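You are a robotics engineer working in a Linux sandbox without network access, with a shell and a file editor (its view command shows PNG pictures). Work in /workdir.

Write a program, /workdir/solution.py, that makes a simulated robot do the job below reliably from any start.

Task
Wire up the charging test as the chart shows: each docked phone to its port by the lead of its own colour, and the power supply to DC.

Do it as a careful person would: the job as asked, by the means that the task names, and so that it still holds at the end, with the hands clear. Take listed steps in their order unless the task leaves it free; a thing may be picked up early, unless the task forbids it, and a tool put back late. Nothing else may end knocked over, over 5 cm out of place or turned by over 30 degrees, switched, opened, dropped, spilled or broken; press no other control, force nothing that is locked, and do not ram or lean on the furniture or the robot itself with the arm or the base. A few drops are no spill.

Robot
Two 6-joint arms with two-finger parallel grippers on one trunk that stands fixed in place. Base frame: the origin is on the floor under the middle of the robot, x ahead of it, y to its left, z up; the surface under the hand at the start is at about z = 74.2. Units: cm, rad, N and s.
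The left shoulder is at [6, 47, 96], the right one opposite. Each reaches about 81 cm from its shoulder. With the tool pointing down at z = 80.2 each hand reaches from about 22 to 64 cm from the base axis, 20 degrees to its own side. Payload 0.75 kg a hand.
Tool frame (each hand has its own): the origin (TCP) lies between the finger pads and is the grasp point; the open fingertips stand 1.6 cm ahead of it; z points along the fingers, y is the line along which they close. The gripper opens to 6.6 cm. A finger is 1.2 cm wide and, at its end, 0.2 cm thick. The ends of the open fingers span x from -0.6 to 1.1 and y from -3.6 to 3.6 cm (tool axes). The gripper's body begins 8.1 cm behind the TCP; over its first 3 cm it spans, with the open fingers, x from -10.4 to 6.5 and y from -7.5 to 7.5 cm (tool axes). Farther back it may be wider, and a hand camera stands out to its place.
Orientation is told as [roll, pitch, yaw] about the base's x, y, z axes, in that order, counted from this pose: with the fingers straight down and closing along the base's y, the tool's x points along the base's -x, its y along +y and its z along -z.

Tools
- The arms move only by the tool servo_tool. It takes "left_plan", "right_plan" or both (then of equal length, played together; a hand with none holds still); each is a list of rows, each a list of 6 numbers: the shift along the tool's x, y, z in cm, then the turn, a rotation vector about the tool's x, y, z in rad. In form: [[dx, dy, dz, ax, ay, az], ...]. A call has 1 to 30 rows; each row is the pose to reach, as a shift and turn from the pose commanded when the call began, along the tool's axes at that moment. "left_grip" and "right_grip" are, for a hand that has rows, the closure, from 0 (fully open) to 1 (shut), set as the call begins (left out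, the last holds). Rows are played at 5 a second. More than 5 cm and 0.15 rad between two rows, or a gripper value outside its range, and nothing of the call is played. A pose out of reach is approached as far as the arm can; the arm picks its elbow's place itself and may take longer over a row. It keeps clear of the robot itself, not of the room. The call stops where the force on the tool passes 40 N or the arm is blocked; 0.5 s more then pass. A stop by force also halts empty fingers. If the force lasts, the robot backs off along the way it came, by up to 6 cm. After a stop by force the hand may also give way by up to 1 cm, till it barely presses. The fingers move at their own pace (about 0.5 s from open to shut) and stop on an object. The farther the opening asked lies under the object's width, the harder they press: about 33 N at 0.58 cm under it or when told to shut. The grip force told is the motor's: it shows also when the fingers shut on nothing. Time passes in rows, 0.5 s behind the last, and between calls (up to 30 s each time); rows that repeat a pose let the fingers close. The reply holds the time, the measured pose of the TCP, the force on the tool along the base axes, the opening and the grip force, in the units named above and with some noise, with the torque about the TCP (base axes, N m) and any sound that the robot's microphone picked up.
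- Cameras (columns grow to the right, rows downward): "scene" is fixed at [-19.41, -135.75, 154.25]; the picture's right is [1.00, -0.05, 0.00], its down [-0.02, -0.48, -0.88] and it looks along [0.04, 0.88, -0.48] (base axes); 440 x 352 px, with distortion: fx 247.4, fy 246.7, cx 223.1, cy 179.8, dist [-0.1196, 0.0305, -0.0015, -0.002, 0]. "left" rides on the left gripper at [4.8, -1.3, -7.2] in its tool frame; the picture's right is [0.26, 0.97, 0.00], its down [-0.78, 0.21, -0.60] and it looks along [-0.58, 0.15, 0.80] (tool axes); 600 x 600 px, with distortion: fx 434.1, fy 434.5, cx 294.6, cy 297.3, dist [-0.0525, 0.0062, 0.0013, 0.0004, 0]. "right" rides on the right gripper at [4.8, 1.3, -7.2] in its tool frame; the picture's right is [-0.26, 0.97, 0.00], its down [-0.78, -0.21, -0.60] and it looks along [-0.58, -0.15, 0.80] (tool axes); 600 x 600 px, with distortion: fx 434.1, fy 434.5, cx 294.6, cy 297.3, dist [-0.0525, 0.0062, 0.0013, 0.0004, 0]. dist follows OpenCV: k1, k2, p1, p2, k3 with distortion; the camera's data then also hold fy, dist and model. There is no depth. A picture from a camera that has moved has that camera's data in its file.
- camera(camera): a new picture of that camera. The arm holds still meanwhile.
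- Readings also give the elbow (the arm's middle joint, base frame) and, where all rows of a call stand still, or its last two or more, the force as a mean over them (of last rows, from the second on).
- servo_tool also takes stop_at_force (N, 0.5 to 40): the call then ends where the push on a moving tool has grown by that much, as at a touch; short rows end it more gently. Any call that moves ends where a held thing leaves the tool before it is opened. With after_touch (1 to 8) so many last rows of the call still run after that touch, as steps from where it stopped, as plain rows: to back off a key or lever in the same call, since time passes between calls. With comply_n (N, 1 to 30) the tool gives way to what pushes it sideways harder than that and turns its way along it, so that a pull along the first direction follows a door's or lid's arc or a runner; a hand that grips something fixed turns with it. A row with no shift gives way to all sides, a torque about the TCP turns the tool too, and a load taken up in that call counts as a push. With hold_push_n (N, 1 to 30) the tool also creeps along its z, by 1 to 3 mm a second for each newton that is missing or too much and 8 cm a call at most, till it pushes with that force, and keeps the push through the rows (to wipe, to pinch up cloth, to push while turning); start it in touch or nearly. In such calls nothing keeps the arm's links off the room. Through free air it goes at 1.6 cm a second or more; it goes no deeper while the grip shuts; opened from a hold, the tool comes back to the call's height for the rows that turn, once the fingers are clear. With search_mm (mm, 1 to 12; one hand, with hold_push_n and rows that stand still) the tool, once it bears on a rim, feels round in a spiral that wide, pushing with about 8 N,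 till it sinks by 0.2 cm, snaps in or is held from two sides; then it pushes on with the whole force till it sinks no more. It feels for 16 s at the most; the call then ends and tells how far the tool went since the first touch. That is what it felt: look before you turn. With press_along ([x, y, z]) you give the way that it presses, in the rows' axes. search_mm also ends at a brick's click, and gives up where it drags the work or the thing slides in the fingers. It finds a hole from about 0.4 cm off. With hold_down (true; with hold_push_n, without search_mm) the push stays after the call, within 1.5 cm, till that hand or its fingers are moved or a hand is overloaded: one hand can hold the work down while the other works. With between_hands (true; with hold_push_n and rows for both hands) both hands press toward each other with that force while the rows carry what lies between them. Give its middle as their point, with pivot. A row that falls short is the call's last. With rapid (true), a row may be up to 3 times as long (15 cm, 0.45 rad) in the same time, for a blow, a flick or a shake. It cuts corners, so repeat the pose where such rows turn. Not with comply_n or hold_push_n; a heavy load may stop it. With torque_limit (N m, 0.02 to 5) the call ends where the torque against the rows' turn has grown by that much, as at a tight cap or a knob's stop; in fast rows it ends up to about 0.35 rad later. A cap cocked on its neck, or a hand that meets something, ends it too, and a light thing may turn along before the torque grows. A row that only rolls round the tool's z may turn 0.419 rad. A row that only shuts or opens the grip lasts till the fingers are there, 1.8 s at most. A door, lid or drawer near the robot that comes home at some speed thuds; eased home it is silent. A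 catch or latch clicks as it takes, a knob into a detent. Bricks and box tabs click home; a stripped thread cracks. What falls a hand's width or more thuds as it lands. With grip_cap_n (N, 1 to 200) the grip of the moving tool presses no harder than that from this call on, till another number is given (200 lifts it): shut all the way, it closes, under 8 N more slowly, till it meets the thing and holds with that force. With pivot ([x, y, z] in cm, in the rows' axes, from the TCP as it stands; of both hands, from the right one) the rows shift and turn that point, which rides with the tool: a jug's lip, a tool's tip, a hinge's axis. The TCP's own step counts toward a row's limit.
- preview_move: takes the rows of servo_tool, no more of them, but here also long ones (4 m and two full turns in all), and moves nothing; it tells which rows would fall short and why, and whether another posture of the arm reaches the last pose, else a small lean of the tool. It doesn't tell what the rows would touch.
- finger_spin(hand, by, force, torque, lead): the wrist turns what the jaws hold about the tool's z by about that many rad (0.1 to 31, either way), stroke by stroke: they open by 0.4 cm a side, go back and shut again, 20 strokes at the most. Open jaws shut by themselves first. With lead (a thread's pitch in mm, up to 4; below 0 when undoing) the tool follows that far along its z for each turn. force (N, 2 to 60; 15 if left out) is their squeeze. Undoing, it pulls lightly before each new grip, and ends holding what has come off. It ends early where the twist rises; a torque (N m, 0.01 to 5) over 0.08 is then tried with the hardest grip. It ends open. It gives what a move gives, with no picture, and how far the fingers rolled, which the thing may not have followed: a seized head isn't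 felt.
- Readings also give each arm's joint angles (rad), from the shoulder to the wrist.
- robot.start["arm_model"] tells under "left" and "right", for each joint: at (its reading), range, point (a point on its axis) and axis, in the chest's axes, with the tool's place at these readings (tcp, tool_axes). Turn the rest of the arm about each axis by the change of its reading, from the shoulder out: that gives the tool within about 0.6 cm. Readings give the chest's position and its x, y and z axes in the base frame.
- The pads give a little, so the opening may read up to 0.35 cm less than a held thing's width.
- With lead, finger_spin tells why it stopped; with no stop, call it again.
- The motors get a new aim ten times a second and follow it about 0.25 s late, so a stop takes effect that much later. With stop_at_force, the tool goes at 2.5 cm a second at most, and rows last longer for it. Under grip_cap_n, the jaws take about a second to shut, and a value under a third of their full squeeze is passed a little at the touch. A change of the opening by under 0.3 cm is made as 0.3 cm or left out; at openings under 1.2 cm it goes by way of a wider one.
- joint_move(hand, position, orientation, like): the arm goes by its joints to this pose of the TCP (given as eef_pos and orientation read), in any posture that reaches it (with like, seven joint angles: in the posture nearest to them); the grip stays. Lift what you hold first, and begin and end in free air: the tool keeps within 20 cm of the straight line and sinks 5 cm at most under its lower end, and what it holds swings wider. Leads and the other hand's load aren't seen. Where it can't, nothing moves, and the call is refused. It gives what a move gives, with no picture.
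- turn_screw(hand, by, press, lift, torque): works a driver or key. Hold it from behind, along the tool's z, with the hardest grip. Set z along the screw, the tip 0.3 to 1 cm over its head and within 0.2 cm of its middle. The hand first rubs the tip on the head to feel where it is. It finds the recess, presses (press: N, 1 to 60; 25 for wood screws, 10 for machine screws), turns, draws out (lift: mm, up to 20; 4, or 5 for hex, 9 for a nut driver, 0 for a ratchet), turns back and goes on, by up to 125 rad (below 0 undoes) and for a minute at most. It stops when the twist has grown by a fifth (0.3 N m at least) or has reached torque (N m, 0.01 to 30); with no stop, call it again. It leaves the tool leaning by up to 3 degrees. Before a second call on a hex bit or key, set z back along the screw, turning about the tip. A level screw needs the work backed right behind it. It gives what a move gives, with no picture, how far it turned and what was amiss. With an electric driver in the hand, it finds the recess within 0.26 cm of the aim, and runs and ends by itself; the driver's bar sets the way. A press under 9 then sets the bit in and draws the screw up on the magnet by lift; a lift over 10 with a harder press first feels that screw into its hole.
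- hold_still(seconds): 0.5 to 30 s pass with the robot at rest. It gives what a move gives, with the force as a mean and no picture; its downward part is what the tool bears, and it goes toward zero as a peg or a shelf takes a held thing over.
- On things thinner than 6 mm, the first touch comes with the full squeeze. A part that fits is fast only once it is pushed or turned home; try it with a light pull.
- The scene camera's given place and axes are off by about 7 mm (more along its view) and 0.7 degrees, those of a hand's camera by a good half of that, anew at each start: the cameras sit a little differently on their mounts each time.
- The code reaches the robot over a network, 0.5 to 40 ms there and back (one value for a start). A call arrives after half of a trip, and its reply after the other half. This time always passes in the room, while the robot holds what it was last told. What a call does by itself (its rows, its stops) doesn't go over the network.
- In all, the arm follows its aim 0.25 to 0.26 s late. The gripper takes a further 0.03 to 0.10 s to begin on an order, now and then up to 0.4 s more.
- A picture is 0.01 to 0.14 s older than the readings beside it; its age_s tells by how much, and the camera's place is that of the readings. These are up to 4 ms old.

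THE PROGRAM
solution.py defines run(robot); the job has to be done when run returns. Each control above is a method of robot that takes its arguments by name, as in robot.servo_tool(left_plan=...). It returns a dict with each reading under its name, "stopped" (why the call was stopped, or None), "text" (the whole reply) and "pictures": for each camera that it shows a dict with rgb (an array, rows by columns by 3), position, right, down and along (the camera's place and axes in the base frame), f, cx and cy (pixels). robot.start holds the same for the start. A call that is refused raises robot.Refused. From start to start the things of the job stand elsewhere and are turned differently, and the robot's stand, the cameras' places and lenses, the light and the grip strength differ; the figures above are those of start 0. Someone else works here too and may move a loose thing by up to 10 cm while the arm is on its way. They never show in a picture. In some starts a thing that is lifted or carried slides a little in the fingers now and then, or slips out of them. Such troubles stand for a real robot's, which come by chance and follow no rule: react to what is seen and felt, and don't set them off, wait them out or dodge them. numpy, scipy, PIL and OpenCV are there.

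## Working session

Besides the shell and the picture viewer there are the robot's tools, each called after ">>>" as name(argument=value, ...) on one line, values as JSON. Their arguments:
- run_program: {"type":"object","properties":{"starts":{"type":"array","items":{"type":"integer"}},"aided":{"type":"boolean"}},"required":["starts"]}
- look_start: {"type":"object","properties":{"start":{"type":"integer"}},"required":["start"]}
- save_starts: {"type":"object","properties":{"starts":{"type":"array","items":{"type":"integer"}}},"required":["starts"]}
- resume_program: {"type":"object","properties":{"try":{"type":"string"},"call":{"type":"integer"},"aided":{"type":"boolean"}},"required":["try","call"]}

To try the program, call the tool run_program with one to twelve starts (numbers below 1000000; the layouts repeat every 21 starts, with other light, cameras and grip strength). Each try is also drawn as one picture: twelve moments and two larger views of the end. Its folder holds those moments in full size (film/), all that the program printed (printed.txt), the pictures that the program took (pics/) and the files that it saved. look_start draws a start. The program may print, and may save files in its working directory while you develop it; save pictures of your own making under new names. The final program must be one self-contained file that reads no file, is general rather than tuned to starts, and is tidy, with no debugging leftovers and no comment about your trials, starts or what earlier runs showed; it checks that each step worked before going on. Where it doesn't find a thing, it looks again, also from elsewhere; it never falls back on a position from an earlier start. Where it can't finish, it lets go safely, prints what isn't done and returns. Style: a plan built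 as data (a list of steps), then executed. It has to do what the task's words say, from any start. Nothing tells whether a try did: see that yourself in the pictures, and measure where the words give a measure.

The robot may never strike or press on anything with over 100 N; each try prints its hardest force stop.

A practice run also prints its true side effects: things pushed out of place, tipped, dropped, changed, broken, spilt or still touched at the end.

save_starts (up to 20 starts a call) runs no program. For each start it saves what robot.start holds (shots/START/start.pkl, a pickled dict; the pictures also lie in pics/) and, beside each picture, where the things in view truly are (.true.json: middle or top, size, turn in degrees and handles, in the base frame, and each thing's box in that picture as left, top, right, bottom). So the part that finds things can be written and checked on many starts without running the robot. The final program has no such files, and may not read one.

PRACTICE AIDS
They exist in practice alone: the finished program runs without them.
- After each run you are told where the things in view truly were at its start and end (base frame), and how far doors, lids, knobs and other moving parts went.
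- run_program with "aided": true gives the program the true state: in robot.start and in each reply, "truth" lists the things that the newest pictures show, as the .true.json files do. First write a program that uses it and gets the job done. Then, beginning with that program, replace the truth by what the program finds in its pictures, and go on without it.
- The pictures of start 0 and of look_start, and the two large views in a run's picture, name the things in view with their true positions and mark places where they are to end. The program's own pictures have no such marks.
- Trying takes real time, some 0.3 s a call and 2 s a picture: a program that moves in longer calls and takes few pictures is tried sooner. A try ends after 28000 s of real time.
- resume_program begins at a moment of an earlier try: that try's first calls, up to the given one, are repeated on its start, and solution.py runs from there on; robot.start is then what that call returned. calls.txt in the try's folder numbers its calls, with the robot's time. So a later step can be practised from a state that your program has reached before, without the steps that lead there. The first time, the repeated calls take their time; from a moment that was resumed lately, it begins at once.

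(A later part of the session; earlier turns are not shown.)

```bash
cd /workdir && cat dev/src/8_ways.py
```

```text
# --------------------------------------------------------- ways to take a plug

FINGER_END = 1.647
CORD = 0.25
MAT_FRONT, MAT_SIDE = -25, 39
SLACK_LEAD, TAUT_LEAD = 20, 35
BODY_TILTS, CORD_TILTS, CORD_ROLLS = (30, 36, 22, 41, 12, 3, 47), (10, 0, 20, 32), (0, 22, -22)
GRIPPER = np.vstack([grid(np.linspace(-10.4, 6.5, 9), np.linspace(-7.5, 7.5, 9), [-8.1]),
                     grid([4, 6.5], [-3, 0, 3], [-5.5])])


def hand_points(opening):
    """Points on the tapered fingers and on the gripper's body, in tool axes."""
    back, along, out, side = grid(np.arange(0, 7, 0.6), np.linspace(0, 1, 5), [0, 0.5, 1], [1, -1]).T
    fingers = np.c_[along - 0.15 + back * (0.56 * along - 0.35),
                    side * (opening / 2 + out * (0.2 + 0.41 * back)),
                    FINGER_END - back]
    return np.vstack([fingers, GRIPPER])


def meets(points, boxes):
    points = np.reshape(points, (-1, 1, 3))
    return ((points > boxes[:, 0] - 0.2) & (points < boxes[:, 1] + 0.2)).all(2).any()


@dataclass
class Grasp:
    """How a hand takes a plug.

    The spot, in the plug's axes, is where the fingers' front corners come. They close on
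    something of this half width, from this gap, and draw it back by drag before lifting.
    """
    arm: Arm
    plug: Plug
    tilt: float
    spot: np.ndarray
    half: float
    gap: float
    drag: float = 0.0

    @classmethod
    def usual(cls, arm, plug, degrees, gap=0.7):
        return cls(arm, plug, degrees * DEG, frame(0.6 * X), plug.kind.half[1], gap)

    @property
    def by_body(self):
        return self.half > CORD

    @property
    def opening(self):
        return 2 * (self.half + self.gap)

    @property
    def tool(self):
        """The tool's pose in the plug's axes."""
        height = FINGER_END * np.cos(self.tilt) + 0.95 * np.sin(self.tilt) - self.plug.kind.half[2]
        return self.spot @ tool_pose((-1.6 * np.sin(self.tilt), 0, height), (0, -self.tilt, 0))

    def drawn(self, pose, part=1.0):
        """The plug's pose after this part of the drag."""
        return shifted(pose, -part * self.drag * (pose @ self.spot)[:3, 0])

    def strain(self, pose, boxes=RIG_BOXES):
        """How awkward it is to come down on the plug at this pose; endless if the hand would meet a box."""
        points = apply(pose @ self.tool, hand_points(self.opening))
        if meets(points + np.arange(5)[:, None, None] * Z, boxes):
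            return np.inf
        return self.arm.strain(pose @ self.tool)

    def plugging_strain(self, seat):
        return self.strain(shifted(seat, 0.15 * X))

    def slacks(self, places, yaws):
        """The arm's slack for each of many poses of the plug on the mat."""
        chain, wrist = self.arm.chain, apply(self.tool, self.arm.chain.wrist)
        wrists = places + Rotation.from_rotvec(yaws[:, None] * Z).apply(wrist)
        return chain.span - np.linalg.norm(wrists - apply(self.arm.base, chain.shoulder), axis=1)


def clutter_in(view):
    """How surely each pixel shows a lead; what the fingers hide counts a little."""
    leads = np.maximum(view.coloured(), lead_mask(view, "black"))
    return np.where(view.clear > 0, leads, np.float32(0.07))


class Surroundings:
    """What lies on and around a plug, as a view from above shows it."""

    def __init__(self, view, sighting):
        self.view, self.plug, self.pose = view, sighting.plug, sighting.level
        self.lead, self.lead_shows = trace_lead(view, sighting)
        to_camera = inv(view.camera) @ sighting.pose

        def filled(*clouds):
            image = np.zeros(view.clear.shape, np.uint8)
            for cloud in clouds:
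                corners = np.int32(np.round(view.pixels(apply(to_camera, cloud))))
                cv2.fillConvexPoly(image, cv2.convexHull(corners), 1)
            return image > 0

        cord = [apply(spot, grid([-0.4, 0.4], [-0.35, 0.35], [-0.35, 0])) for spot in self.lead]
        tip = apply(self.plug.nose, grid([-1, 0.3], np.array([-1, 1]) * (self.plug.kind.blade + 0.2), [-0.4, 0.2]))
        own = filled(self.plug.body * 1.15, self.plug.sleeve * [1, 1.3, 1.3], tip, *cord)
        foreign = cv2.erode(view.foreign(self.plug.colour), np.ones((2, 2)))
        self.clutter = np.where(own, foreign, clutter_in(view))
        alike = lead_mask(view, self.plug.colour) * view.clear > 0.5
        touching = np.uint8(alike & ~own & filled(self.plug.body * [1.9, 1.8, 1.5]))
        touching = cv2.findNonZero(cv2.erode(touching, np.ones((4, 4))))
        if touching is not None:
            cv2.fillConvexPoly(self.clutter, cv2.convexHull(touching), 1)

    def clutter_at(self, points):
        return self.view.at(self.clutter, apply(self.pose, points))

    def hindrance(self, spot, half, gap):
        """How much lies where the fingers would come down, and how much would be caught between them."""
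        lengthwise, crosswise = np.linspace(-1.8, 0.2, 11), np.linspace(-1, 1, 17)
        weights = np.where(lengthwise > -1.1, 1, 0.3)

        def blocked(reach):
            points = apply(spot, grid(lengthwise, reach * crosswise, [0]))
            widths = 2 * reach * self.clutter_at(points).reshape(len(lengthwise), -1).mean(1)
            return weights * ramp(widths, 0.06, 0.4)

        wide, narrow = blocked(half + gap + 0.2), blocked(half)
        return 4 * wide.max() + 4 * wide.mean() + 4 * narrow.mean()

    def drag(self, spot, boxes):
        """How far the plug must be drawn back to come out from under what is over it, ahead of this spot."""
        nose = self.plug.nose[0, 3]
        line = [(x, 0, 0) for x in np.arange(-1.4, nose, 0.2)] + [pose[:3, 3] for pose in self.lead]
        line = np.array([point for point in line if point[0] > spot[0, 3] - 0.5])
        points = line[:, None] + np.linspace(-1, 1, 9)[:, None] * (self.plug.kind.half[1] + 0.2) * Y
        if self.clutter_at(points).mean(1).max() < 0.2 and not meets(apply(self.pose, points) + 2.7 * Z, boxes):
            return 0.0
        return min(nose - spot[0, 3] + 2.5, max((self.pose @ spot)[0, 3] - MAT_FRONT, 2))

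    def holds(self):
        """Each (spot, half width, gap) at which the plug can be taken, with what speaks against it."""
        holds = [((frame(along * X), self.plug.kind.half[1], gap), abs(along - 0.6) + (0.7 - gap))
                 for along in (0.6, 0.9, 0.2, -0.2) for gap in (0.7, 0.35)]
        for index, roll in itertools.product(range(1, len(self.lead) - 2), CORD_ROLLS):
            cost = 1 + 0.1 * index + 0.08 * abs(roll) + 4 * (1 - self.lead_shows[index:index + 3].mean())
            holds.append(((self.lead[index] @ frame(turn=roll * DEG * X), CORD, 0.45), cost))
        return [(hold, cost + self.hindrance(*hold)) for hold, cost in holds]


def plugging_grasps(arms, plug, seat):
    """The usual grasps with which the plug can be put into its seat."""
    grasps = [Grasp.usual(arm, plug, tilt) for arm in arms for tilt in BODY_TILTS]
    return [grasp for grasp in grasps if grasp.plugging_strain(seat) < np.inf]


def choose_grasp(arms, sighting, seat, boxes, around=None, failed=(), detour=2.0):
    """The best grasp of a lying plug, and whether it also serves to plug it in; None if there is none."""
    plug, pose = sighting.plug, sighting.level
    holds = around.holds() if around else [((frame(0.6 * X), plug.kind.half[1], 0.7), 0)]
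    able = [grasp.arm for grasp in plugging_grasps(arms, plug, seat)]
    options = []
    for (hold, cost), arm in itertools.product(holds, arms):
        for rank, tilt in enumerate(BODY_TILTS if hold[1] > CORD else CORD_TILTS):
            grasp = Grasp(arm, plug, tilt * DEG, *hold)
            own = cost + 0.3 * rank + sum(1.2 * (old.by_body == grasp.by_body) + 0.3 * (old.arm is arm)
                                          + 0.5 * np.allclose(old.spot, grasp.spot, atol=0.2) for old in failed)
            options.append((own + detour + 1.2 * (arm not in able), grasp, False))
            if grasp.by_body and arm in able:
                options.append((own, grasp, True))
    best, chosen = np.inf, None
    for cost, grasp, direct in sorted(options, key=lambda option: option[0]):
        if cost - 0.3 < best and grasp.arm.slack(pose @ grasp.tool) > 0:
            grasp.drag = around.drag(grasp.spot, boxes) if around else 0.0
            parts = (0, 0.5, 1) if grasp.drag else (0,)
            cost += max(grasp.strain(grasp.drawn(pose, part), boxes) for part in parts)
            cost += grasp.plugging_strain(seat) if direct else 0
            if cost < best:
                best, chosen = cost, (grasp, direct)
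    return chosen


def prospects(arms, plug, seat, start):
    """Places on the mat, how the plug would head if brought to each, and how ill that suits plugging it in.

    Let go, a plug swings into line with its stiff lead.
    """
    places = grid(np.arange(-21, -8), np.arange(1 - MAT_SIDE, MAT_SIDE), [plug.kind.half[2]])
    away = places - apply(start, -15 * X)
    swung = np.arctan2(away[:, 1], away[:, 0])
    takers = plugging_grasps(arms, plug, seat)
    if not takers:
        raise Hopeless("neither hand reaches the socket")
    slacks = [np.max([taker.slacks(places, swung + turn * DEG) for taker in takers], axis=0) for turn in (-20, 20)]
    unfit = 0.6 * np.maximum(3 - np.min(slacks, axis=0), 0) + 0.5 * np.maximum(np.abs(swung) - 1, 0)
    return places, swung, unfit + 0.15 * np.maximum(13 - np.linalg.norm(away, axis=1), 0)


def handover(arms, sighting, seat):
    """Where a plug will have to be set down on the way to its seat; None if one hand can do it all."""
    takers = plugging_grasps(arms, sighting.plug, seat)
    if not takers or any(taker.arm.slack(sighting.level @ taker.tool) > 3 for taker in takers):
        return None
    places, _, unfit = prospects(arms, sighting.plug, seat, sighting.level)
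    return places[np.argmin(unfit + 0.04 * np.linalg.norm(places - sighting.place, axis=1))]


def resting_places(arms, grasp, seat, start, tethers):
    """The poses on the mat to which this grasp may best bring the plug, and what speaks against each.

    A tether is where the lead's other end is fast. Far from it, a looped lead twists the plug onto its edge.
    """
    places, swung, unfit = prospects(arms, grasp.plug, seat, start)
    yaws = np.clip(swung, -75 * DEG, 75 * DEG)
    far = np.linalg.norm(places - start[:3, 3], axis=1)
    costs = unfit + 0.04 * far if grasp.by_body else 0.1 * unfit + 0.2 * far
    costs[grasp.slacks(places, yaws) < 1.2] = np.inf
    for tether in tethers:
        spans = np.linalg.norm(places - tether, axis=1)
        costs += 0.12 * np.maximum(spans - SLACK_LEAD, 0) + 2 * np.maximum(spans - TAUT_LEAD, 0)
    best = np.argsort(costs)[:130]
    return [lying(grasp.plug, places[index], yaws[index]) for index in best], costs[best]
```

```bash
cd /workdir && cat dev/src/9_job.py
```

```text
# ------------------------------------------------------------ knowing the bench

PLUGS = {colour: [Plug(colour, "slim"), Plug(colour, "wide")] for colour in HUES}
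PLUGS["black"] = [Plug("black", "round")]
SURVEY = [((-22, 28, 23), 0, -15), ((-21, 8, 24), 0, 0), ((-16, 6, 11), 25, 20), ((-14, 26, 11), 25, -35)]
SWEEP = grid([-20, -8], [-40, -24, -8, 8, 24, 40], [0])
CHART_VIEWS = [(0, -8, 48), (1, 2, 52), (0, -15, 52), (1, -6, 48), (0, 0, 52), (1, 9, 56)]


class Bench:
    """Looks at the bench, and remembers which plugs are home and where the others were last seen."""

    def __init__(self, robot):
        self.robot = robot
        self.arms = [Arm(robot, name) for name in HANDS]
        self.calibration = Calibration(self.arms)
        self.sightings, self.home, self.ajar = [], [], {}
        self.phones = {colour: np.zeros(len(DOCKS)) for colour in HUES}
        self.rows = {}

    @property
    def boxes(self):
        """What the fingers must keep off: the rig, and the plugs in it with the stiff ends of their leads."""
        plugs = [[apply(step.socket, [(-5, -1, -0.6), (0, 1, 0.6)])] for step in self.home + list(self.ajar)]
        return np.vstack([RIG_BOXES] + plugs)

    def use(self, arm):
        """Gets the other arm out of this one's way."""
        for other in self.arms:
            if other is not arm:
                other.park()
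        return arm

    def nearest_arm(self, point):
        return max(self.arms, key=lambda arm: arm.slack(tool_pose(point, (0, 0, 0))))

    def look(self, arm):
        view = arm.view()
        self.calibration.see_rig(arm, view)
        return view

    def look_at(self, arm, point, distance, tilt=0):
        """A view of a point from above, or as much more from the front as the arm's reach needs."""
        poses = [arm.vantage(point, distance, (tilt + more) * DEG) for more in (0, 8, 16, 24)]
        self.use(arm).travel(next((pose for pose in poses if arm.slack(pose) > 0), poses[-1]), opening=OPEN_WIDTH)
        return self.look(arm)

    def take_in(self, arm, view):
        """Learns all that a view with an open hand shows. Tells whether it shows the rig."""
        self.calibration.see_fingers(arm, view)
        if not self.calibration.see_rig(arm, view):
            return False
        for colour, counts in dock_colours(view).items():
            self.phones[colour] += counts
        self.note_rows(view)
        if view.camera[2, 3] > 22:
            for colour in PLUGS:
                self.note(view, colour)
        return True

    def survey(self):
        """Calibrates each arm on the rig, noting all else on the way. Returns each phone's dock."""
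        found = {arm: int(self.take_in(arm, arm.view(self.robot.start["pictures"][arm.name]))) for arm in self.arms}
        for aside in (0, 8, -8):
            for arm in [arm for arm in self.arms if aside == 0 or found[arm] < 3]:
                for place, tilt, yaw in SURVEY:
                    place = np.add(place, aside * Y) * [1, arm.side, 1]
                    place[2] = place[2] if found[arm] > 1 else max(place[2], 22)
                    self.use(arm).travel(tool_pose(place, (0, -tilt * DEG, arm.side * yaw * DEG)))
                    found[arm] += self.take_in(arm, arm.view())
        phones = pair_off(self.phones, DOCKS, 6)
        if min(found.values()) < 3 or phones is None:
            raise Trouble("the cameras do not make out the charger and the docked phones")
        return phones

    def note_rows(self, view):
        for colour, likenesses in read_rows(view).items():
            if likenesses.max() > self.rows.get(colour, np.zeros(1)).max():
                self.rows[colour] = likenesses

    def read_chart(self):
        """The port that the chart gives for each colour."""
        views = list(CHART_VIEWS)
        while not pair_off(self.rows, DIGITS, 0.6):
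            if not views:
                raise Trouble("the chart cannot be read")
            hand, aside, distance = views.pop(0)
            self.note_rows(self.look_at(self.arms[hand], CHART_MIDDLE + aside * Y + Z, distance, 45))
        return pair_off(self.rows, DIGITS, 0.6)

    def loose(self, plug):
        """How many plugs of this sort are not in a socket."""
        return (2 if plug.colour == "black" else 1) - sum(step.plug is plug for step in self.home)

    def note(self, view, colour, expected=None):
        """Remembers and returns the loose plugs of a colour in the view; an expected one may be half hidden."""
        plugs = [plug for plug in PLUGS[colour] if self.loose(plug)]
        fresh = []
        for new in find_plugs(view, plugs, self.boxes, [expected.place] if expected else []):
            on_mat = abs(new.place[1]) < MAT_SIDE and new.place[0] < -0.8
            if expected and new.score < 0.7 and np.linalg.norm(new.place - expected.place) < 2.5:
                turned = abs(wrap(heading(new.pose) - heading(expected.pose))) > 2
                fresh.append(Sighting(expected.plug, expected.pose if turned else new.pose, max(new.score, SURE)))
            elif on_mat or new.score > 0.7:
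                fresh.append(new)
        self.forget(expected)
        for new in reversed(fresh):
            only = new.score > 0.8 and self.loose(new.plug) == 1
            same = [old for old in self.sightings if old.plug.colour == colour
                    and (np.linalg.norm(new.place - old.place) < 2 or only and old.plug is new.plug)]
            if new.score >= SURE or all(old.score < SURE for old in same):
                self.forget(*same)
                self.sightings.append(new)
        return fresh

    def forget(self, *sightings):
        self.sightings = [kept for kept in self.sightings if all(kept is not other for other in sightings)]

    def recall(self, step, least=SURE):
        """The likeliest sighting of the step's plug; of a lead's two like ends, the one to the step's side."""
        known = [seen for seen in self.sightings if seen.plug is step.plug and seen.score >= least]
        known.sort(key=lambda seen: -seen.score)
        return max(known[:self.loose(step.plug)], key=lambda seen: step.side * seen.place[1], default=None)

    def sweep(self, colour, near):
        """Looks over the mat for plugs of a colour, one view at a time, outward from this point."""
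        for point in sorted(SWEEP, key=lambda point: np.linalg.norm(point - near)):
            yield self.note(self.look_at(self.nearest_arm(point), point, 28), colour)

    def locate(self, step):
        """A fresh sighting of the step's plug from above, with its view."""
        known = self.recall(step)
        sweep = self.sweep(step.plug.colour, known.place if known else step.socket[:3, 3])
        for _ in range(len(SWEEP) + 8):
            known = self.recall(step)
            if known is None and next(sweep, None) is not None:
                continue
            known = known or self.recall(step, FAINT)
            if known is None:
                break
            choice = choose_grasp(self.arms, known, step.seat, self.boxes)
            view = self.look_at(choice[0].arm if choice else self.nearest_arm(known.place), known.place, 22)
            fresh = self.note(view, step.plug.colour, known)
            known = self.recall(step)
            if any(known is sighting for sighting in fresh):
                return known, view
        raise Hopeless("it is nowhere to be seen")

    def clear_place(self, grasp, step, start):
        """A clear place on the mat at which to set a plug down, so that it can be plugged in from there."""
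        tethers = [other.socket[:3, 3] for other in self.home if other.plug.colour == step.plug.colour]
        places, costs = resting_places(self.arms, grasp, step.seat, start, tethers)
        view = self.look_at(grasp.arm, np.median([pose[:3, 3] for pose in places], axis=0) + 2 * X, 27)
        room = grid(np.arange(-3.5, 3.1, 0.25), np.arange(-2.6, 2.7, 0.2), [-0.2])
        weights = np.exp(-0.5 * ((room[:, 0] / 2) ** 2 + (room[:, 1] / 1.8) ** 2))
        points = np.array([apply(pose, room) for pose in places])
        blocked = np.maximum(view.at(clutter_in(view), points), 0.2 * (1 - view.at(view.clear, points)))
        for index in np.argsort(costs + 40 * blocked @ weights / weights.sum()):
            if grasp.strain(places[index], self.boxes) < np.inf:
                return places[index]
        raise Trouble("there is no place to set it down")

    def inspect(self, step, arm=None):
        """Looks whether the step's plug is home, stands out of its socket, or is not there. Returns the view."""
        self.ajar.pop(step, None)
        self.home = [other for other in self.home if other is not step]
        point = step.seat[:3, 3] - X
        for aside in (0, 4, -4):
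            view = self.look_at(arm if arm and not aside else self.nearest_arm(point), point + aside * Y, 18)
            seen = find_in_seat(view, step.plug, step.seat)
            if step.done_by(seen):
                self.ajar.pop(step, None)
                self.home.append(step)
                break
            if seen.score > SURE:
                self.ajar[step] = seen
        return view

    def look_over(self, steps):
        """Inspects all these steps from left to right, with one view for neighbours where it serves."""
        view = None
        for step in sorted(steps, key=lambda step: -step.socket[1, 3]):
            if view is None or step not in self.home or not step.done_by(find_in_seat(view, step.plug, step.seat)):
                view = self.inspect(step)


# --------------------------------------------------------------- handling plugs

PUSHES = (4, 8, 12, 15, 17, 19, 21, 23, 25, 27)
LONGEST_LEAD = 8.0


class Hold:
    """A plug in a hand, with its pose in the tool's axes; lean makes up for the way the arm yields at a touch."""

    def __init__(self, bench, grasp, pose):
        self.bench, self.arm, self.plug = bench, grasp.arm, grasp.plug
        along = unit(pose[:3, 0] * [1, 0, 1])
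        across = Y * np.sign(pose[1, 1])
        self.held = frame(pose[:3, 3] * [1, 0, 1], np.c_[along, across, np.cross(along, across)])
        self.cov = spread(inv(self.arm.mount) @ self.held, [0.1, 0.04, 0.08, 0.03, 0.05, 0.02])
        self.lean = np.array([0.06 * self.arm.side, 0.02])

    def check(self):
        if not self.plug.fills(self.arm.width):
            raise Trouble("it is no longer squarely in the fingers")

    def measure(self, doubt):
        """Finds the plug anew in a picture; doubt is how far it may have slid."""
        self.check()
        arm, view = self.arm, self.bench.look(self.arm)
        sides = (int(np.sign(arm.mount[1, 3])),) if self.plug.colour in HUES else (1, -1)
        mask_fingers(view, inv(arm.mount), arm.width, 2, sides)
        guess = inv(arm.mount) @ self.held
        slide = np.array([1, 0.2, 1, 0.2, 1, 0.2])
        pose, cov, support = refine(view, self.plug, guess, self.cov + spread(guess, slide * doubt))
        if support < 0.6:
            wider = refine(view, self.plug, guess, self.cov + spread(guess, [0.3, 0.04, 0.2, 0.04, 0.2, 0.04]), True)
            pose, cov, support = max((pose, cov, support), wider, key=lambda found: found[2])
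        if support < 0.45:
            raise Trouble("it does not lie in the fingers as it should")
        self.held, self.cov = arm.mount @ pose, cov

    def tool_for(self, socket, offset):
        """The tool's pose that puts the plug's tip this far from the socket, square to it."""
        return socket @ frame(offset) @ inv(self.held @ self.plug.nose)

    def tip(self, socket):
        return (inv(socket) @ self.arm.pose @ self.held @ self.plug.nose)[:3, 3]

    def check_way(self, socket):
        seated = self.tool_for(socket, self.plug.kind.tip * X)
        blocked = meets(apply(seated, hand_points(self.arm.width)) - 0.3 * X, RIG_BOXES)
        if blocked or self.arm.slack(seated) < 0.3 or tool_angles(seated)[1] < -54 * DEG:
            raise Trouble("it has slid too far in the fingers")

    def approach(self, socket):
        """Brings the tip to the socket's mouth in a steady forward run. Tells whether it is centred there."""
        arm = self.arm
        arm.move(self.tool_for(socket, (-5, 0, 0.8)), self.tool_for(socket, (-3, 0, 0)), pace=1.2, rest=0)
        arm.nudge(np.r_[1.3, -self.tip(socket)[1:]])
        self.measure(0.06)
        self.check_way(socket)
        tip = self.tip(socket)
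        for _ in range(16):
            arm.nudge(np.r_[0.22, np.clip(0.5 * (self.lean - tip[1:]), -0.12, 0.12)])
            before, tip = tip, self.tip(socket)
            if tip[0] > -0.05 or -0.2 < tip[0] < before[0] + 0.08:
                break
        self.check()
        self.lean -= 0.5 * np.clip(tip[1:], -0.15, 0.15)
        return tip[0] > -0.3 and np.abs(tip[1:]).max() < 0.15

    def push(self, socket):
        """Pushes straight in, harder and harder, until the plug snaps home or strays; then eases off."""
        arm, start = self.arm, self.arm.pose
        lag, first = arm.aim - arm.joints, self.tip(socket)[0]
        depth, level = first, 0
        while level < len(PUSHES) and not arm.snapped:
            follow = arm.joints_for(shifted(start, max(depth - first, 0) * X), arm.joints) + lag
            point = apply(socket, self.tip(socket))
            for aside in np.arange(0, 0.6, 0.04):
                aim = follow + arm.give(PUSHES[level] * (X - arm.side * aside * Y), point)
                if np.linalg.norm((arm.pose_at(aim) - arm.pose)[:3, 3]) < LONGEST_LEAD:
                    break
            ran = arm.glide(aim, rest=1 if level < 3 else 4)
            tip = self.tip(socket)
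            if not ran or np.abs(tip[1:]).max() > 0.3 or tip[0] > self.plug.kind.tip + 0.5:
                break
            if level < 3 or tip[0] < depth + 0.06:
                level += 1
            depth = max(depth, tip[0])
        arm.glide(arm.joints + (0 if arm.snapped else lag), rest=2)

    def plug_in(self, socket):
        """Returns once the socket has taken the plug."""
        arm = self.arm
        self.measure(0.03)
        self.check_way(socket)
        arm.travel(self.tool_for(socket, (-5.5, 0, 3)), 8, pace=2.5)
        arm.snapped = False
        for _ in range(5):
            self.measure(0.04)
            if self.approach(socket):
                self.push(socket)
            if not arm.snapped:
                arm.move(shifted(arm.aimed, -3 * X), pace=1)
            if arm.snapped:
                return
            if self.tip(socket)[0] > -0.2:
                arm.glide(arm.joints)
                return
            arm.move(self.tool_for(socket, (-5.5, 0, 1.5)), pace=1)
        raise Trouble("it does not go in")


def let_go(arm):
    arm.grip(arm.width + 0.8)
    back = -arm.pose[:3, 2] * [1, 1, 0]
    arm.move(shifted(arm.aimed, 3 * Z), shifted(arm.pose, 8 * Z + 4 * back), pace=1.5)


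def lower(arm, goal):
    """Carries what the hand holds to where the tool has this pose, just over the mat."""
    arm.travel(shifted(goal, 2 * Z), 6, pace=2.5)
    arm.move(shifted(arm.aimed, goal[:3, 3] - arm.pose[:3, 3]), pace=0.7)


def abandon(bench, grasp, start):
    """Lays whatever the hand still holds back where it came from, but clear of the sockets."""
    arm, held = grasp.arm, grasp.arm.width > 0.03
    pose = start @ frame(-1.5 * X) if held else arm.pose @ inv(grasp.tool)
    place = lying(grasp.plug, (np.clip(pose[0, 3], -22, -8), pose[1, 3]), heading(pose))
    bench.sightings.append(Sighting(grasp.plug, place, 1.0))
    try:
        if held:
            if arm.pose[0, 3] > -6:
                arm.nudge(-3 * X)
            lower(arm, place @ grasp.tool)
    finally:
        let_go(arm)


def flatten(bench, grasp, pose, way):
    """Slackens the twisted lead of a plug held askew, and pushes it over to this side if it stands on its edge."""
    arm, back = grasp.arm, -3 * pose[:3, 0]
    if grasp.strain(shifted(pose, back), bench.boxes) < np.inf and pose[0, 3] + back[0] > MAT_FRONT:
        arm.nudge(back + 0.2 * Z)
    if arm.width > 2 * grasp.half:
        return
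    goal = shifted(arm.pose, 0.7 * Z)
    arm.grip(arm.width + 1.2)
    arm.nudge(0.7 * Z)
    arm.correct(goal)
    for aside in (way * 2.5 * pose[:3, 1], -way * 2.5 * pose[:3, 1]):
        if not meets(apply(shifted(goal, aside), hand_points(arm.width)), bench.boxes):
            arm.nudge(aside, pace=0.6)
            break


def take(bench, grasp, sighting):
    """Closes in on a plug by sight and shuts the fingers on it. Returns its pose in the tool's axes."""
    arm, seen, cov = grasp.arm, sighting, np.zeros((6, 6))
    arm.travel(shifted(seen.level @ grasp.tool, 4 * Z), 10, opening=grasp.opening)
    for doubt in (0.4, 0.08):
        if grasp.by_body:
            seen, cov = find_again(bench.look(arm), seen, cov, doubt)
        goal = shifted(seen.level @ grasp.tool, 1.1 * Z)
        if doubt > 0.1:
            arm.move(goal, pace=2)
    arm.correct(goal)
    arm.move(shifted(arm.aimed, -1.2 * Z), pace=0.5)
    arm.grip(0)
    least, most = (0.55, 2 * grasp.half + 0.6) if grasp.by_body else (0.02, 0.7)
    if not least < arm.width < most:
        raise Trouble("the fingers did not close on it")
    return inv(arm.pose) @ seen.pose


def pick_up(bench, grasp, sighting, go):
    """Takes a plug, draws it out from under what is over it, and lifts it. Returns its pose in the tool's axes."""
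    arm = bench.use(grasp.arm)
    try:
        held = take(bench, grasp, sighting)
        if grasp.by_body and not grasp.plug.fills(arm.width):
            flatten(bench, grasp, sighting.level, (-1) ** go)
            raise Trouble("it did not lie flat")
        if grasp.drag:
            start, way = arm.pose, (grasp.drawn(sighting.level) - sighting.level)[:3, 3]
            arm.move(shifted(arm.aimed, way + 0.3 * Z), pace=1)
            if (arm.pose - start)[:3, 3] @ unit(way) < grasp.drag - 2.4:
                arm.glide(arm.joints)
                raise Trouble("it is held fast")
        arm.move(shifted(arm.aimed, (4.9 + 0.6 * max(-grasp.spot[0, 3], 0)) * Z), pace=1.3)
    except Trouble:
        if sighting.score <= SURE and arm.width < 0.55:
            bench.forget(sighting)
        let_go(arm)
        raise
    bench.forget(sighting)
    return held


# -------------------------------------------------------------------- the job

MOST_GOES, MOST_FAILURES, ROUNDS = 10, 4, 3


@dataclass(eq=False)
class Step:
    """Put this plug into this socket; of a lead's two like ends, take the one to this side."""
    stage: int
    plug: Plug
    name: str
    socket: np.ndarray
    side: int = 1

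    def __str__(self):
        return f"{self.plug} into {self.name}"

    @property
    def seat(self):
        return self.socket @ frame(-self.plug.kind.half[0] * X)

    def done_by(self, sighting):
        return sighting.score > SURE and np.linalg.norm(sighting.place - self.seat[:3, 3]) < 0.25


def harm(bench, first, later):
    """How likely the first step's lead is to fall across the later step's plug, to twist it or to drag it away."""
    moved, waiting = bench.recall(first), bench.recall(later)
    if first is later or moved is None or waiting is None:
        return 0.0
    parts = np.linspace(0, 1, 30)
    start, end = first.socket[:2, 3] - (3, 0), apply(moved.level, -11 * X)[:2]
    misses = np.linalg.norm(start + parts[:, None] * (end - start) - waiting.place[:2], axis=1)
    cover = np.max(np.exp(-0.5 * (misses / (2.5 + 1.5 * parts)) ** 2) * np.interp(parts, [0, 0.4], [3, 1]))
    if first.plug.colour != later.plug.colour:
        return cover
    stop = handover(bench.arms, waiting, later.seat)
    twist_risk = 0 if stop is None else 0.5 + 1.5 * ramp(np.linalg.norm(stop - first.socket[:3, 3]), 15, 25)
    return cover + twist_risk + 0.04 * max(np.linalg.norm(waiting.place - first.socket[:3, 3]) - 25, 0)


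def tidiest(bench, steps):
    """The steps in the order in which the fewest loose plugs get buried."""
    harms = np.array([[harm(bench, first, later) for later in steps] for first in steps])
    orders = np.array(list(itertools.permutations(range(len(steps)))))
    first, later = np.triu_indices(len(steps), 1)
    hands = np.array([bench.nearest_arm(step.socket[:3, 3]).side for step in steps])
    costs = harms[orders[:, first], orders[:, later]].sum(1) + 0.005 * np.abs(np.diff(hands[orders])).sum(1)
    return [steps[index] for index in orders[np.argmin(costs)]]


def make_plan(bench, phones, chart):
    """The steps: both ends of the phones' leads, then both ends of the supply's."""
    def port(stage, plug, name):
        return Step(stage, plug, f"port {name}", frame((CHARGER[0][0], PORTS[name], PORT_Z)))

    steps = []
    for colour, name in chart.items():
        slim, wide = PLUGS[colour]
        steps += [Step(1, slim, f"the {colour} phone", frame((0, phones[colour], DOCK_SOCKET_Z))), port(1, wide, name)]
    power, = PLUGS["black"]
    outlet = Step(2, power, "the supply", frame((SUPPLY[0][0], OUTLET, OUTLET_Z)), side=-1)
    return tidiest(bench, steps) + [port(2, power, "DC"), outlet]


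def choose(bench, step, failed, go):
    """Where the step's plug is, how to take it, and whether it can then be plugged in at once."""
    if step in bench.ajar:
        sighting, around = bench.ajar.pop(step), None
    else:
        sighting, view = bench.locate(step)
        around = Surroundings(view, sighting)
    choice = choose_grasp(bench.arms, sighting, step.seat, bench.boxes, around, failed, 2 + 0.5 * go)
    if choice is None:
        raise Hopeless("no hand can get at it")
    grasp, direct = choice
    return sighting, grasp if around else replace(grasp, drag=3), direct


def handle(bench, step, sighting, grasp, direct, go):
    """Takes a plug and plugs it in, or else lays it where and as that can be done."""
    arm, start = grasp.arm, grasp.drawn(sighting.level)
    place = None if direct else bench.clear_place(grasp, step, start)
    held = pick_up(bench, grasp, sighting, go)
    try:
        if direct:
            Hold(bench, grasp, held).plug_in(step.socket)
        else:
            lower(arm, place @ grasp.tool)
    except Trouble:
        abandon(bench, grasp, start)
        raise
    let_go(arm)
    if direct:
        bench.inspect(step, arm)
    else:
        bench.sightings.append(Sighting(step.plug, place, 1.0))


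def connect(bench, step):
    """Works at a step until its plug is seen to be home, or too many goes in a row have failed."""
    failed = []
    for go in range(MOST_GOES):
        if step in bench.home or len(failed) == MOST_FAILURES:
            return
        grasp = None
        try:
            sighting, grasp, direct = choose(bench, step, failed, go)
            handle(bench, step, sighting, grasp, direct, go)
            failed.clear()
        except Trouble as trouble:
            print(f"{step}: {trouble}")
            if isinstance(trouble, Hopeless):
                return
            failed += [grasp] if grasp else []


def execute(bench, plan):
    """Goes through the plan stage by stage, looks over the work after each, and makes good what is amiss."""
    for stage in sorted({step.stage for step in plan}):
        due = [step for step in plan if step.stage <= stage]
        for _ in range(ROUNDS):
            for step in due:
                connect(bench, step)
            bench.look_over(due)
            if all(step in bench.home for step in due):
                break


def run(robot):
    bench, plan = Bench(robot), []
    try:
        phones = bench.survey()
        plan = make_plan(bench, phones, bench.read_chart())
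        execute(bench, plan)
    except Trouble as trouble:
        print("Giving up:", trouble)
    for arm in bench.arms:
        arm.park()
    for step in plan:
        if step not in bench.home:
            print("Not done:", step)
```

View /workdir/dev/z.png

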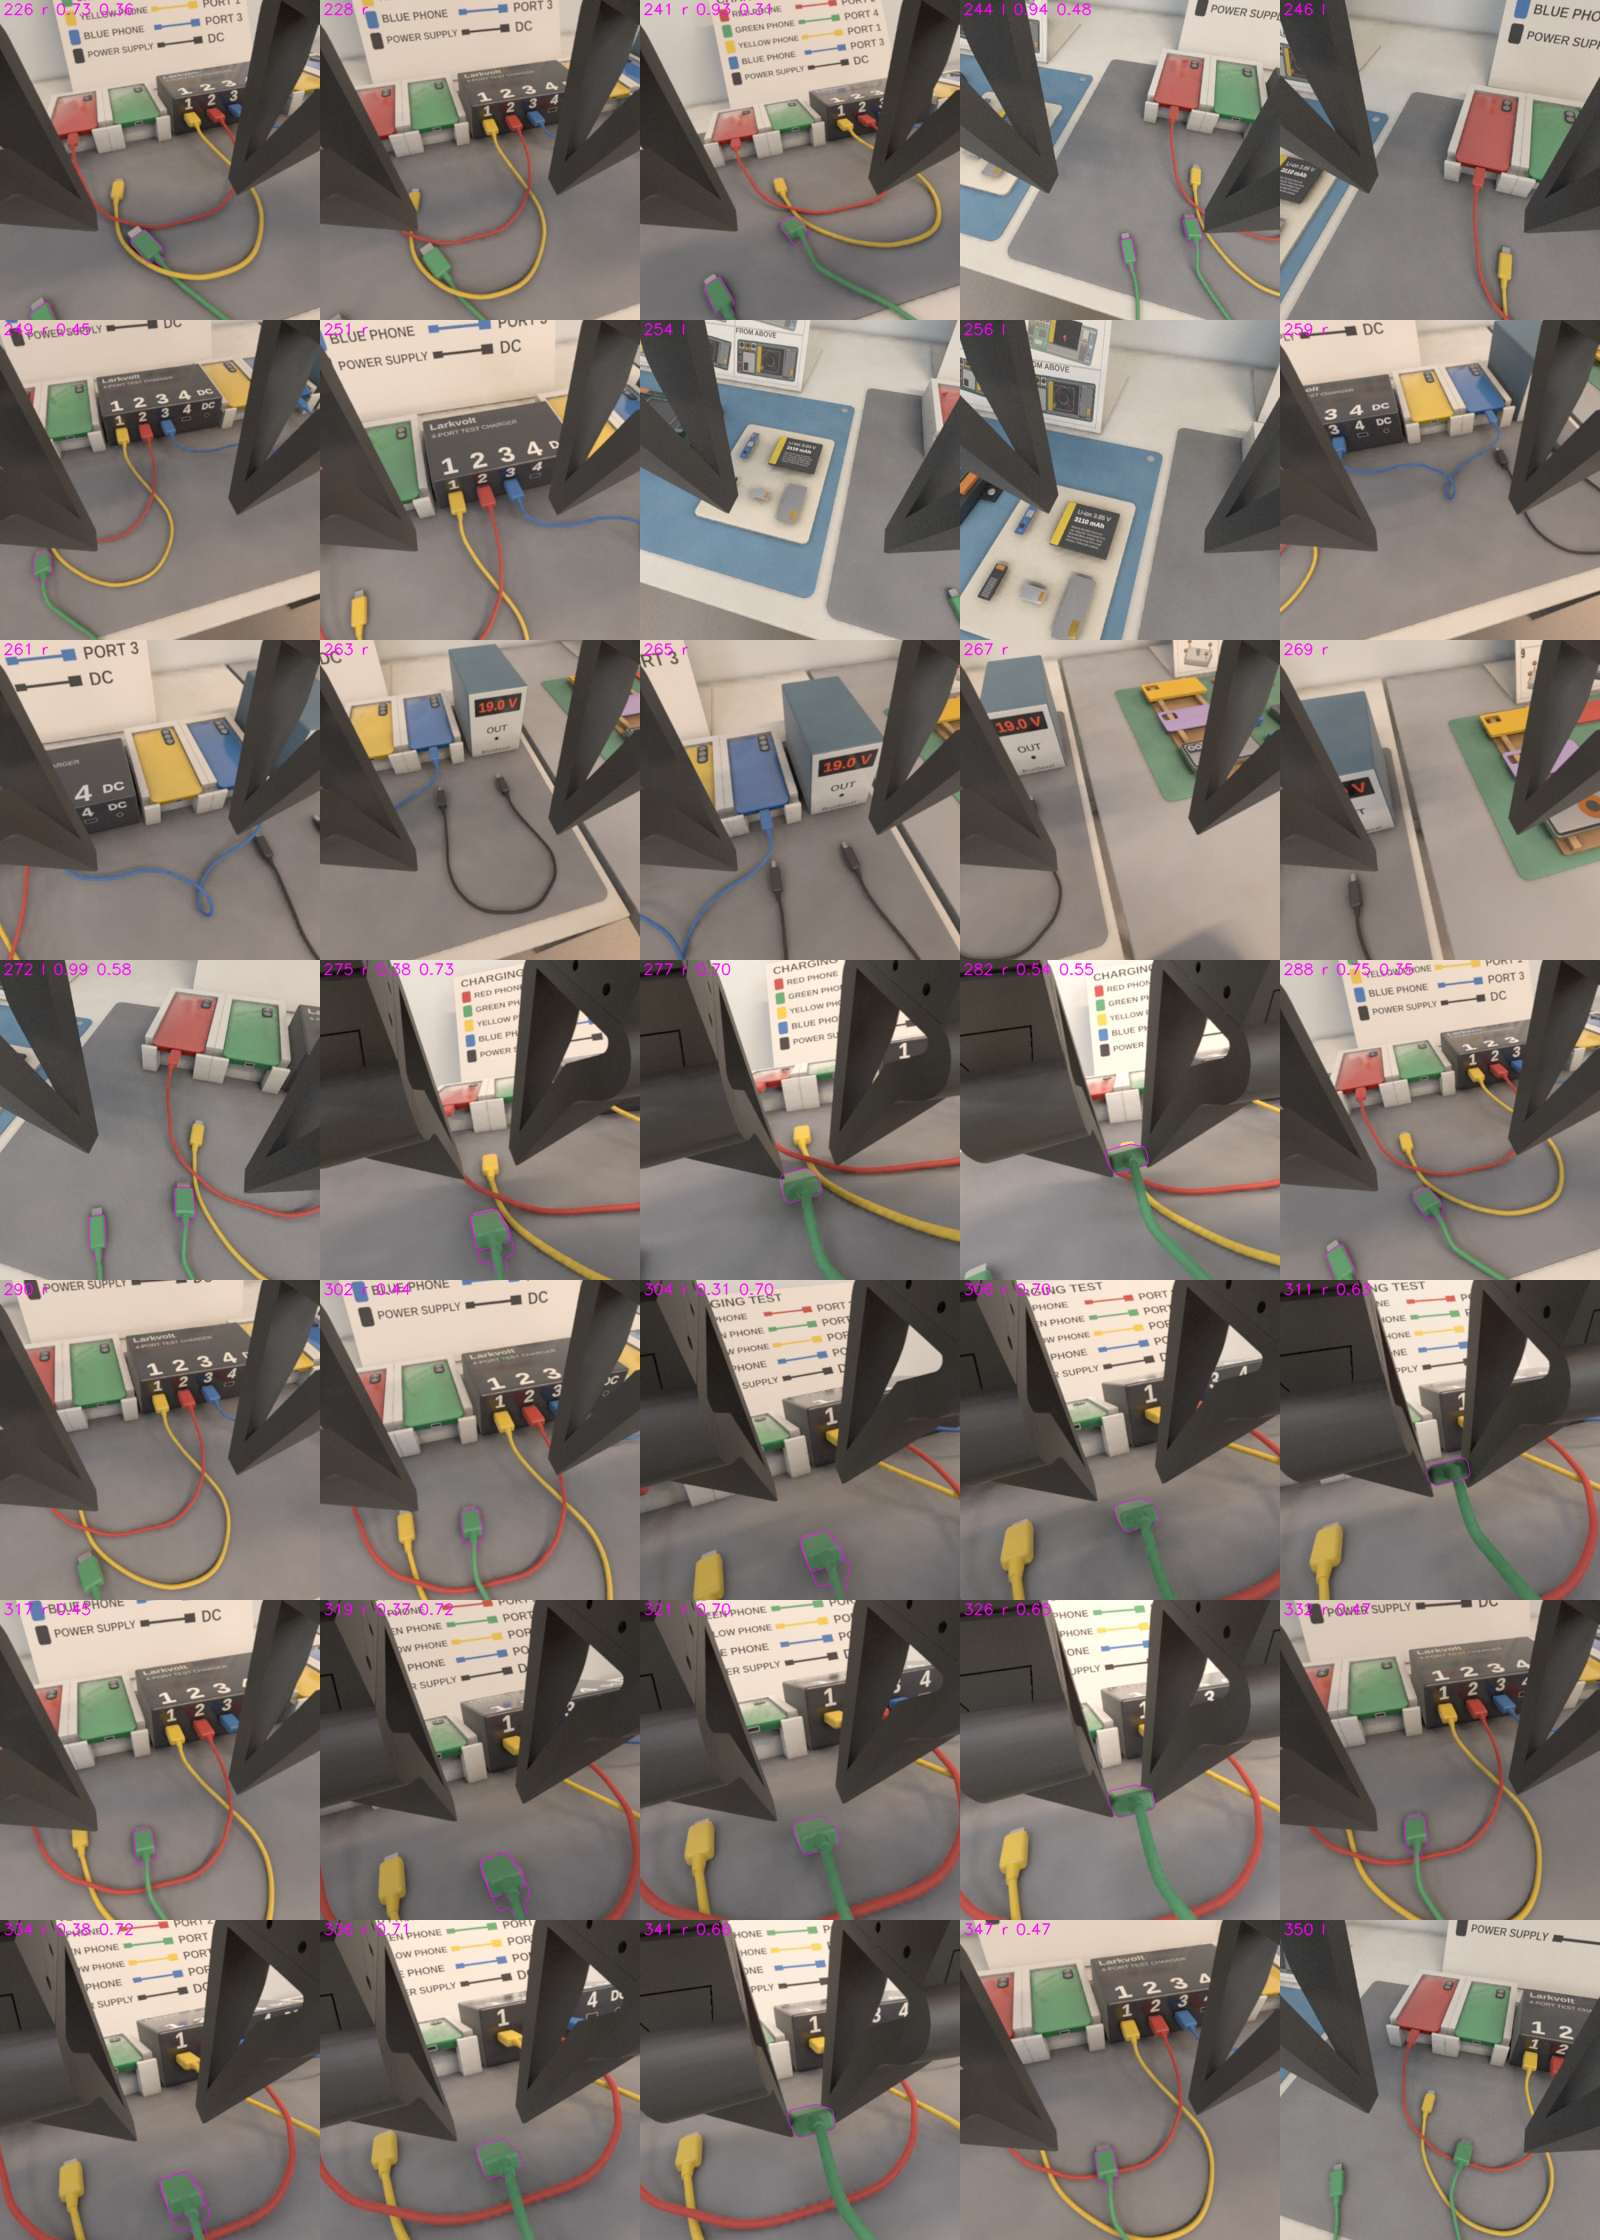

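```bash
cd /workdir && cat dev/tracer.py dev/stub.py dev/sm.sh dev/lg.sh dev/build.sh dev/resume.py dev/show.py dev/crop.py; ls; ls dev
```

```text
"""Development wrapper: runs core.run with a log."""
import sys; sys.path.insert(0,'/workdir/dev')
import pickle, builtins, time, traceback
import numpy as np
from scipy.spatial.transform import Rotation
from wrap import Logged
np.set_printoptions(precision=2,suppress=True,linewidth=200)
def eul(T): return np.r_[T[:3,3],Rotation.from_matrix(T[:3,:3]).as_euler('xyz',True)]
def traced(C,robot,main=None):
    r=Logged(robot); OUT=open('out.txt','w'); REC=[]; S={'pic':0}
    def P(*a): builtins.print('%4d'%(len(r.log)-1),*a,file=OUT,flush=True)
    def both(*a): P('!!',*a); builtins.print(len(r.log)-1,*a)
    C.print=both; undo=[]
    def hook(obj,name,after=None,before=None):
        f=getattr(obj,name)
        def g(*a,**k):
            if before: before(*a,**k)
            o=f(*a,**k)
            if after: after(o,*a,**k)
            return o
        setattr(obj,name,g); undo.append((obj,name,f))
    def rig(o,c,arm,view):
        view.index=len(r.log)-1; S['cal']=c
        REC.append(dict(i=view.index,hand=arm.name,camera=view.camera,mount=arm.mount,width=arm.width,rig=c.rig,ok=o,fits=[],tag=S.get('tag','')))
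    hook(C.Calibration,'see_rig',rig)
    def ref(o,view,plug,guess,cov,wide=False):
        if S.get('finding'): return
        REC[-1]['fits'].append((plug.colour,plug.name,guess,o[0],o[2]))
        P('   fit',plug,'wide' if wide else '',round(o[2],2),'moved',eul(C.inv(guess@plug.nose)@o[0]@plug.nose),'' if REC[-1]['ok'] else 'norig')
    hook(C,'refine',ref)
    def found(o,view,plugs,*a):
        S['finding']=0
        for g in o[:3]: g.score>.3 and REC[-1]['fits'].append((g.plug.colour,g.plug.name,None,C.inv(view.camera)@g.pose,g.score))
        o=[g for g in o if g.score>(.3 if S.get('tag') else .55)]
        if o: P('  seen',*['%s %.1f %.1f %.0f (%.2f)'%(str(g.plug)[:-5],*g.pose[:2,3],C.heading(g.pose)*57.3,g.score) for g in o[:4]])
    hook(C,'find_plugs',found,lambda *a:S.update(finding=1))
    def con(b,step,*a,**k):
        S['tag']=str(step)
        if step not in b.home: P('== STEP',step)
    hook(C,'connect',None,con)
    hook(C,'pick_up',lambda o,b,g,s,*a:P('  gripped',g.arm.width,eul(g.tool@o)),lambda b,g,s,*a:P('  pick',g.arm.name,'tilt %.0f'%(g.tilt*57.3),'spot',g.spot[:2,3],'gap',g.gap,'drag %.1f'%g.drag,eul(s.pose)))
    hook(C,'make_plan',lambda o,b,p,c:P('PLAN',p,c,[str(s.plug)[:-5] for s in o],'rig',b.calibration.state[:4]))
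    hook(C.Hold,'approach',lambda o,h,s:P('  approach',o,h.tip(s),'slack %.1f'%h.arm.slack(h.arm.pose)))
    def pb(h,s): S['push']=(h,s); S['trail']=[]
    def pa(o,h,s): S['push']=None; P('  push',h.arm.snapped,' '.join(S['trail']))
    hook(C.Hold,'push',pa,pb)
    def give(o,a,f,p): S['F']=f
    hook(C.Arm,'give',give)
    def gl(o,a,*x,**k):
        if S.get('push'): h,s=S['push']; S['trail'].append('%.0f%s:%.2f,%.2f,%.2f'%(S['F'][0],'%+.0f'%S['F'][1] if abs(S['F'][1])>.5 else '',*h.tip(s)))
    hook(C.Arm,'glide',gl)
    def pl(o,a,*x,**k):
        rep=r.log[-1][2]
        if rep['stopped']: P('  STOP',rep['stopped'][:100])
        if rep.get('heard'): P('  heard',rep['heard'])
        ex=[l[:150] for l in rep['text'].split('\n') if not l.startswith(('left','right','t:','chest','stop','heard'))]
        if ex: P('  note',ex)
    hook(C.Arm,'play',pl)
    hook(C,'lower',None,lambda a,g:P('  lower',g[:3,3],C.tool_angles(g)*57.3,a.width))
    hook(C,'abandon',None,lambda b,g,*a:P('  ABANDON',g.arm.width))
    def seat(o,v,plug,seat):
        S['finding']=0; REC[-1]['fits'].append((plug.colour,plug.name,None,C.inv(v.camera)@o.pose,o.score)); d=o.place-seat[:3,3]
        P('   seat' if o.score>.6 and np.linalg.norm(d)<.18 else '  SEAT?',plug,d,round(o.score,2))
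    hook(C,'find_in_seat',seat,lambda *a:S.update(finding=1))
    try: (main or C.run)(r)
    except Exception: P(traceback.format_exc()); raise
    finally:
        r.save(); pickle.dump(REC,open('rec.pkl','wb'))
        for obj,name,f in undo: setattr(obj,name,f)
import sys; sys.path.insert(0,'/workdir/dev')
import importlib, core, tracer
def run(robot):
    tracer.traced(core,robot)
#!/bin/sh
# sm.sh RUN: one line per step
for d in /workdir/runs/$1*; do echo "## $(basename $d) $(tail -1 $d/out.txt | awk '{print $1}') calls"; python3 - $d/out.txt <<'P'
import sys,re
line='';last={}
for l in open(sys.argv[1]):
    w=l.split()
    if len(w)<2: continue
    if w[1]=='==':
        if line: print(line)
        line=f'{w[0]} {w[3][:3]}.{w[4][:4]}:'
    elif w[1]=='pick':
        n=[float(x) for x in re.findall(r'-?\d+\.?\d*',l[l.index('spot'):])]
        line+=f" [{w[2][0]}{w[4]}{' cord%.0f'%n[0] if n[0]<-1 else '' if n[0]==.6 else ' s%.1f'%n[0]}{' g' if n[2]==.35 else ''}{' drag%.0f'%n[3] if n[3] else ''} {n[4]:.0f},{n[5]:.0f},{n[9]:.0f}]"
    elif w[1]=='lower': n=[float(x) for x in re.findall(r'-?\d+\.?\d*',l[l.index('['):])]; line+=f'>{n[0]:.0f},{n[1]:.0f},{n[5]:.0f}'
    elif w[1]=='approach' and w[2]=='False': line+=' a!'+''.join(w[3:8]).split(']')[0][1:] if 0 else ' a!'
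    elif w[1]=='push': line+=' P'+w[-1].split(':')[0] if w[2]=='True' else ' pFAIL'
    elif w[1]=='STOP': line+=f' STOP@{w[0]}'
    elif w[1]=='heard' and w[2]!='snap': line+=f" <{' '.join(w[2:])}@{w[0]}>"
    elif w[1]=='ABANDON': line+=' ABANDON'
    elif w[1]=='!!': line+=f" !!{w[0]}:{l.split(': ')[-1].strip() if ': ' in l else l[7:].strip()}"
    elif w[1] in('seat','SEAT?'):
        n=[float(x) for x in re.findall(r'-?\d+\.?\d*',l[l.index('['):])]
        if n[3]>.5:
            d=(n[0]**2+n[1]**2+n[2]**2)**.5; last[w[2][:3]+w[3][0]+(str(len(last)>8 and 0) if 0 else '')]=d
            if d>.22: line+=f' ?{w[2][:3]}.{w[3][0]}{d:.2f}@{w[0]}'
    elif 'Traceback' in l: line+=' TRACEBACK'
print(line); print('final',*[f'{k}{v:.2f}' for k,v in last.items()])
P
done
#!/bin/sh
# lg.sh RUN [from to]: compact log
awk -v a=${2:-0} -v b=${3:-99999} '$1>=a && $1<=b' /workdir/runs/$1*/out.txt | grep -v "   fit\|heard snap\|rows" | sed 's/  */ /g; s/ plug//g; s/np.float64//g' | cut -c1-${W:-170}
#!/bin/sh
cd /workdir/dev && cat src/*.py > core.py
"""Builds a Bench for a resumed try from an earlier try's log."""
from dbg import *
import core as C
def bench_at(run,call,robot):
    log,st,pic=load(run); b=C.Bench(Fake(st)); aim={a.name:a.chain.forward(a.joints)[0] for a in b.arms}
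    for a in b.arms: b.take_in(a,a.view(st['pictures'][a.name]))
    n=0
    for i,(name,k,o) in enumerate(log[:call+1]):
        if name=='servo_tool':
            for a in b.arms:
                if a.name+'_plan' in k:
                    a.read(o); aim[a.name]=a.chain.forward(a.joints)[0] if o['stopped'] else aim[a.name]@untwist(np.array(k[a.name+'_plan'][-1]))
        elif name=='camera':
            a=b.arms[HANDS.index(k['camera'])]; n+=1
            if n<=8: b.take_in(a,a.view(pic(i,a.name)))
            elif n%3==0 or i>call-12: b.calibration.see_rig(a,a.view(pic(i,a.name)))
    b.robot=robot
    for a in b.arms: a.robot=robot; a.aim=a.chain.inverse(aim[a.name],a.joints); a.snapped=False
    return b
"""show.py RUN cols size i j k...  : hand pictures with fits; 'a-b' for ranges; CROP=x0,y0,x1,y1"""
from dbg import *
import os
def recs(run):
    log,st,pic=load(run); R=pickle.load(open(f'/workdir/runs/{run}/rec.pkl','rb'))
    def view(r):
        v=View(pic(r['i'],r['hand'])); v.camera=r['camera']; mask_fingers(v,inv(r['mount']),r['width'],6); return v
    return log,st,R,view
if __name__=='__main__':
    run=glob.glob('/workdir/runs/'+sys.argv[1]+'*')[0].split('/')[-1]; log,st,R,view=recs(run); cols,size=map(int,sys.argv[2:4]); want=[]
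    for a in sys.argv[4:]:
        lo,hi=map(int,(a.split('-')*2)[:2]); want+=[r for r in R if lo<=r['i']<=hi]
    ims=[]
    for r in want:
        v=view(r); im=bgr(v)
        if not os.environ.get('RAW'):
          for c,k,g,p,sup in r['fits']:
            v.clear[:]=1; draw(v,Plug(c,k),p,im,col=(255,0,255))
        if os.environ.get('CROP'): x0,y0,x1,y1=map(int,os.environ['CROP'].split(',')); im=im[y0:y1,x0:x1]
        im=cv2.resize(im,(size,size*im.shape[0]//im.shape[1]),interpolation=cv2.INTER_AREA if size<im.shape[1] else cv2.INTER_CUBIC)
        ims.append(label(im,f"{r['i']} {r['hand'][0]} "+' '.join('%.2f'%f[4] for f in r['fits'])))
    cv2.imwrite('/workdir/dev/z.png',mont(ims,cols)); print([r['i'] for r in want])
"""crop.py RUN cols size x,y,z half i j a-b: crops around a rig point"""
from show import *
run=glob.glob('/workdir/runs/'+sys.argv[1]+'*')[0].split('/')[-1]; log,st,R,view=recs(run); cols,size=map(int,sys.argv[2:4]); P=np.array(eval(sys.argv[4]),float); half=float(sys.argv[5]); ims=[]
for a in sys.argv[6:]:
    lo,hi=map(int,(a.split('-')*2)[:2])
    for r in R:
        if lo<=r['i']<=hi:
            q=apply(inv(r['camera']),P); v=None
            if q[2]<2 or abs(q[:2]/q[2]).max()>.68: continue
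            v=view(r); c=v.pixels(q); k=size/(2*half*v.focal[0]/q[2])
            im=cv2.warpAffine(bgr(v),np.array([[k,0,size/2-k*c[0]],[0,k,size/2-k*c[1]]]),(size,size),flags=cv2.INTER_CUBIC)
            ims.append(label(im,f"{r['i']} {r['hand'][0]}"))
cv2.imwrite('/workdir/dev/z.png',mont(ims[:24],cols)); print(len(ims))
dev
pics
runs
shots
solution.py
start0
__pycache__
an1.py
an2.py
an3.py
an4.py
an5.py
an6.py
an7.py
an8.py
an9.py
ba0.py
ba1.py
ba2.py
ba3.py
build.sh
core.py
core_old.py
crop.py
data.py
dbg.py
exp.py
exp2.py
exp3.py
gb.pkl
layouts.pkl
lg.sh
lib.py
m1.png
m2.png
m3.png
m4.png
mont.py
plot.py
res1.pkl
res2.pkl
resume.py
show.py
sm.sh
src
src_017
src_021
stub.py
t1.py
t10.py
t11.py
t12.py
t13.py
t14.py
t15.py
t16.py
t17.py
t18.py
t2.py
t3.py
t4.py
t5.py
t6.py
t7.py
t8.py
t9.py
tracer.py
vis.py
wrap.py
z.png
z1.png
zoom.py
```

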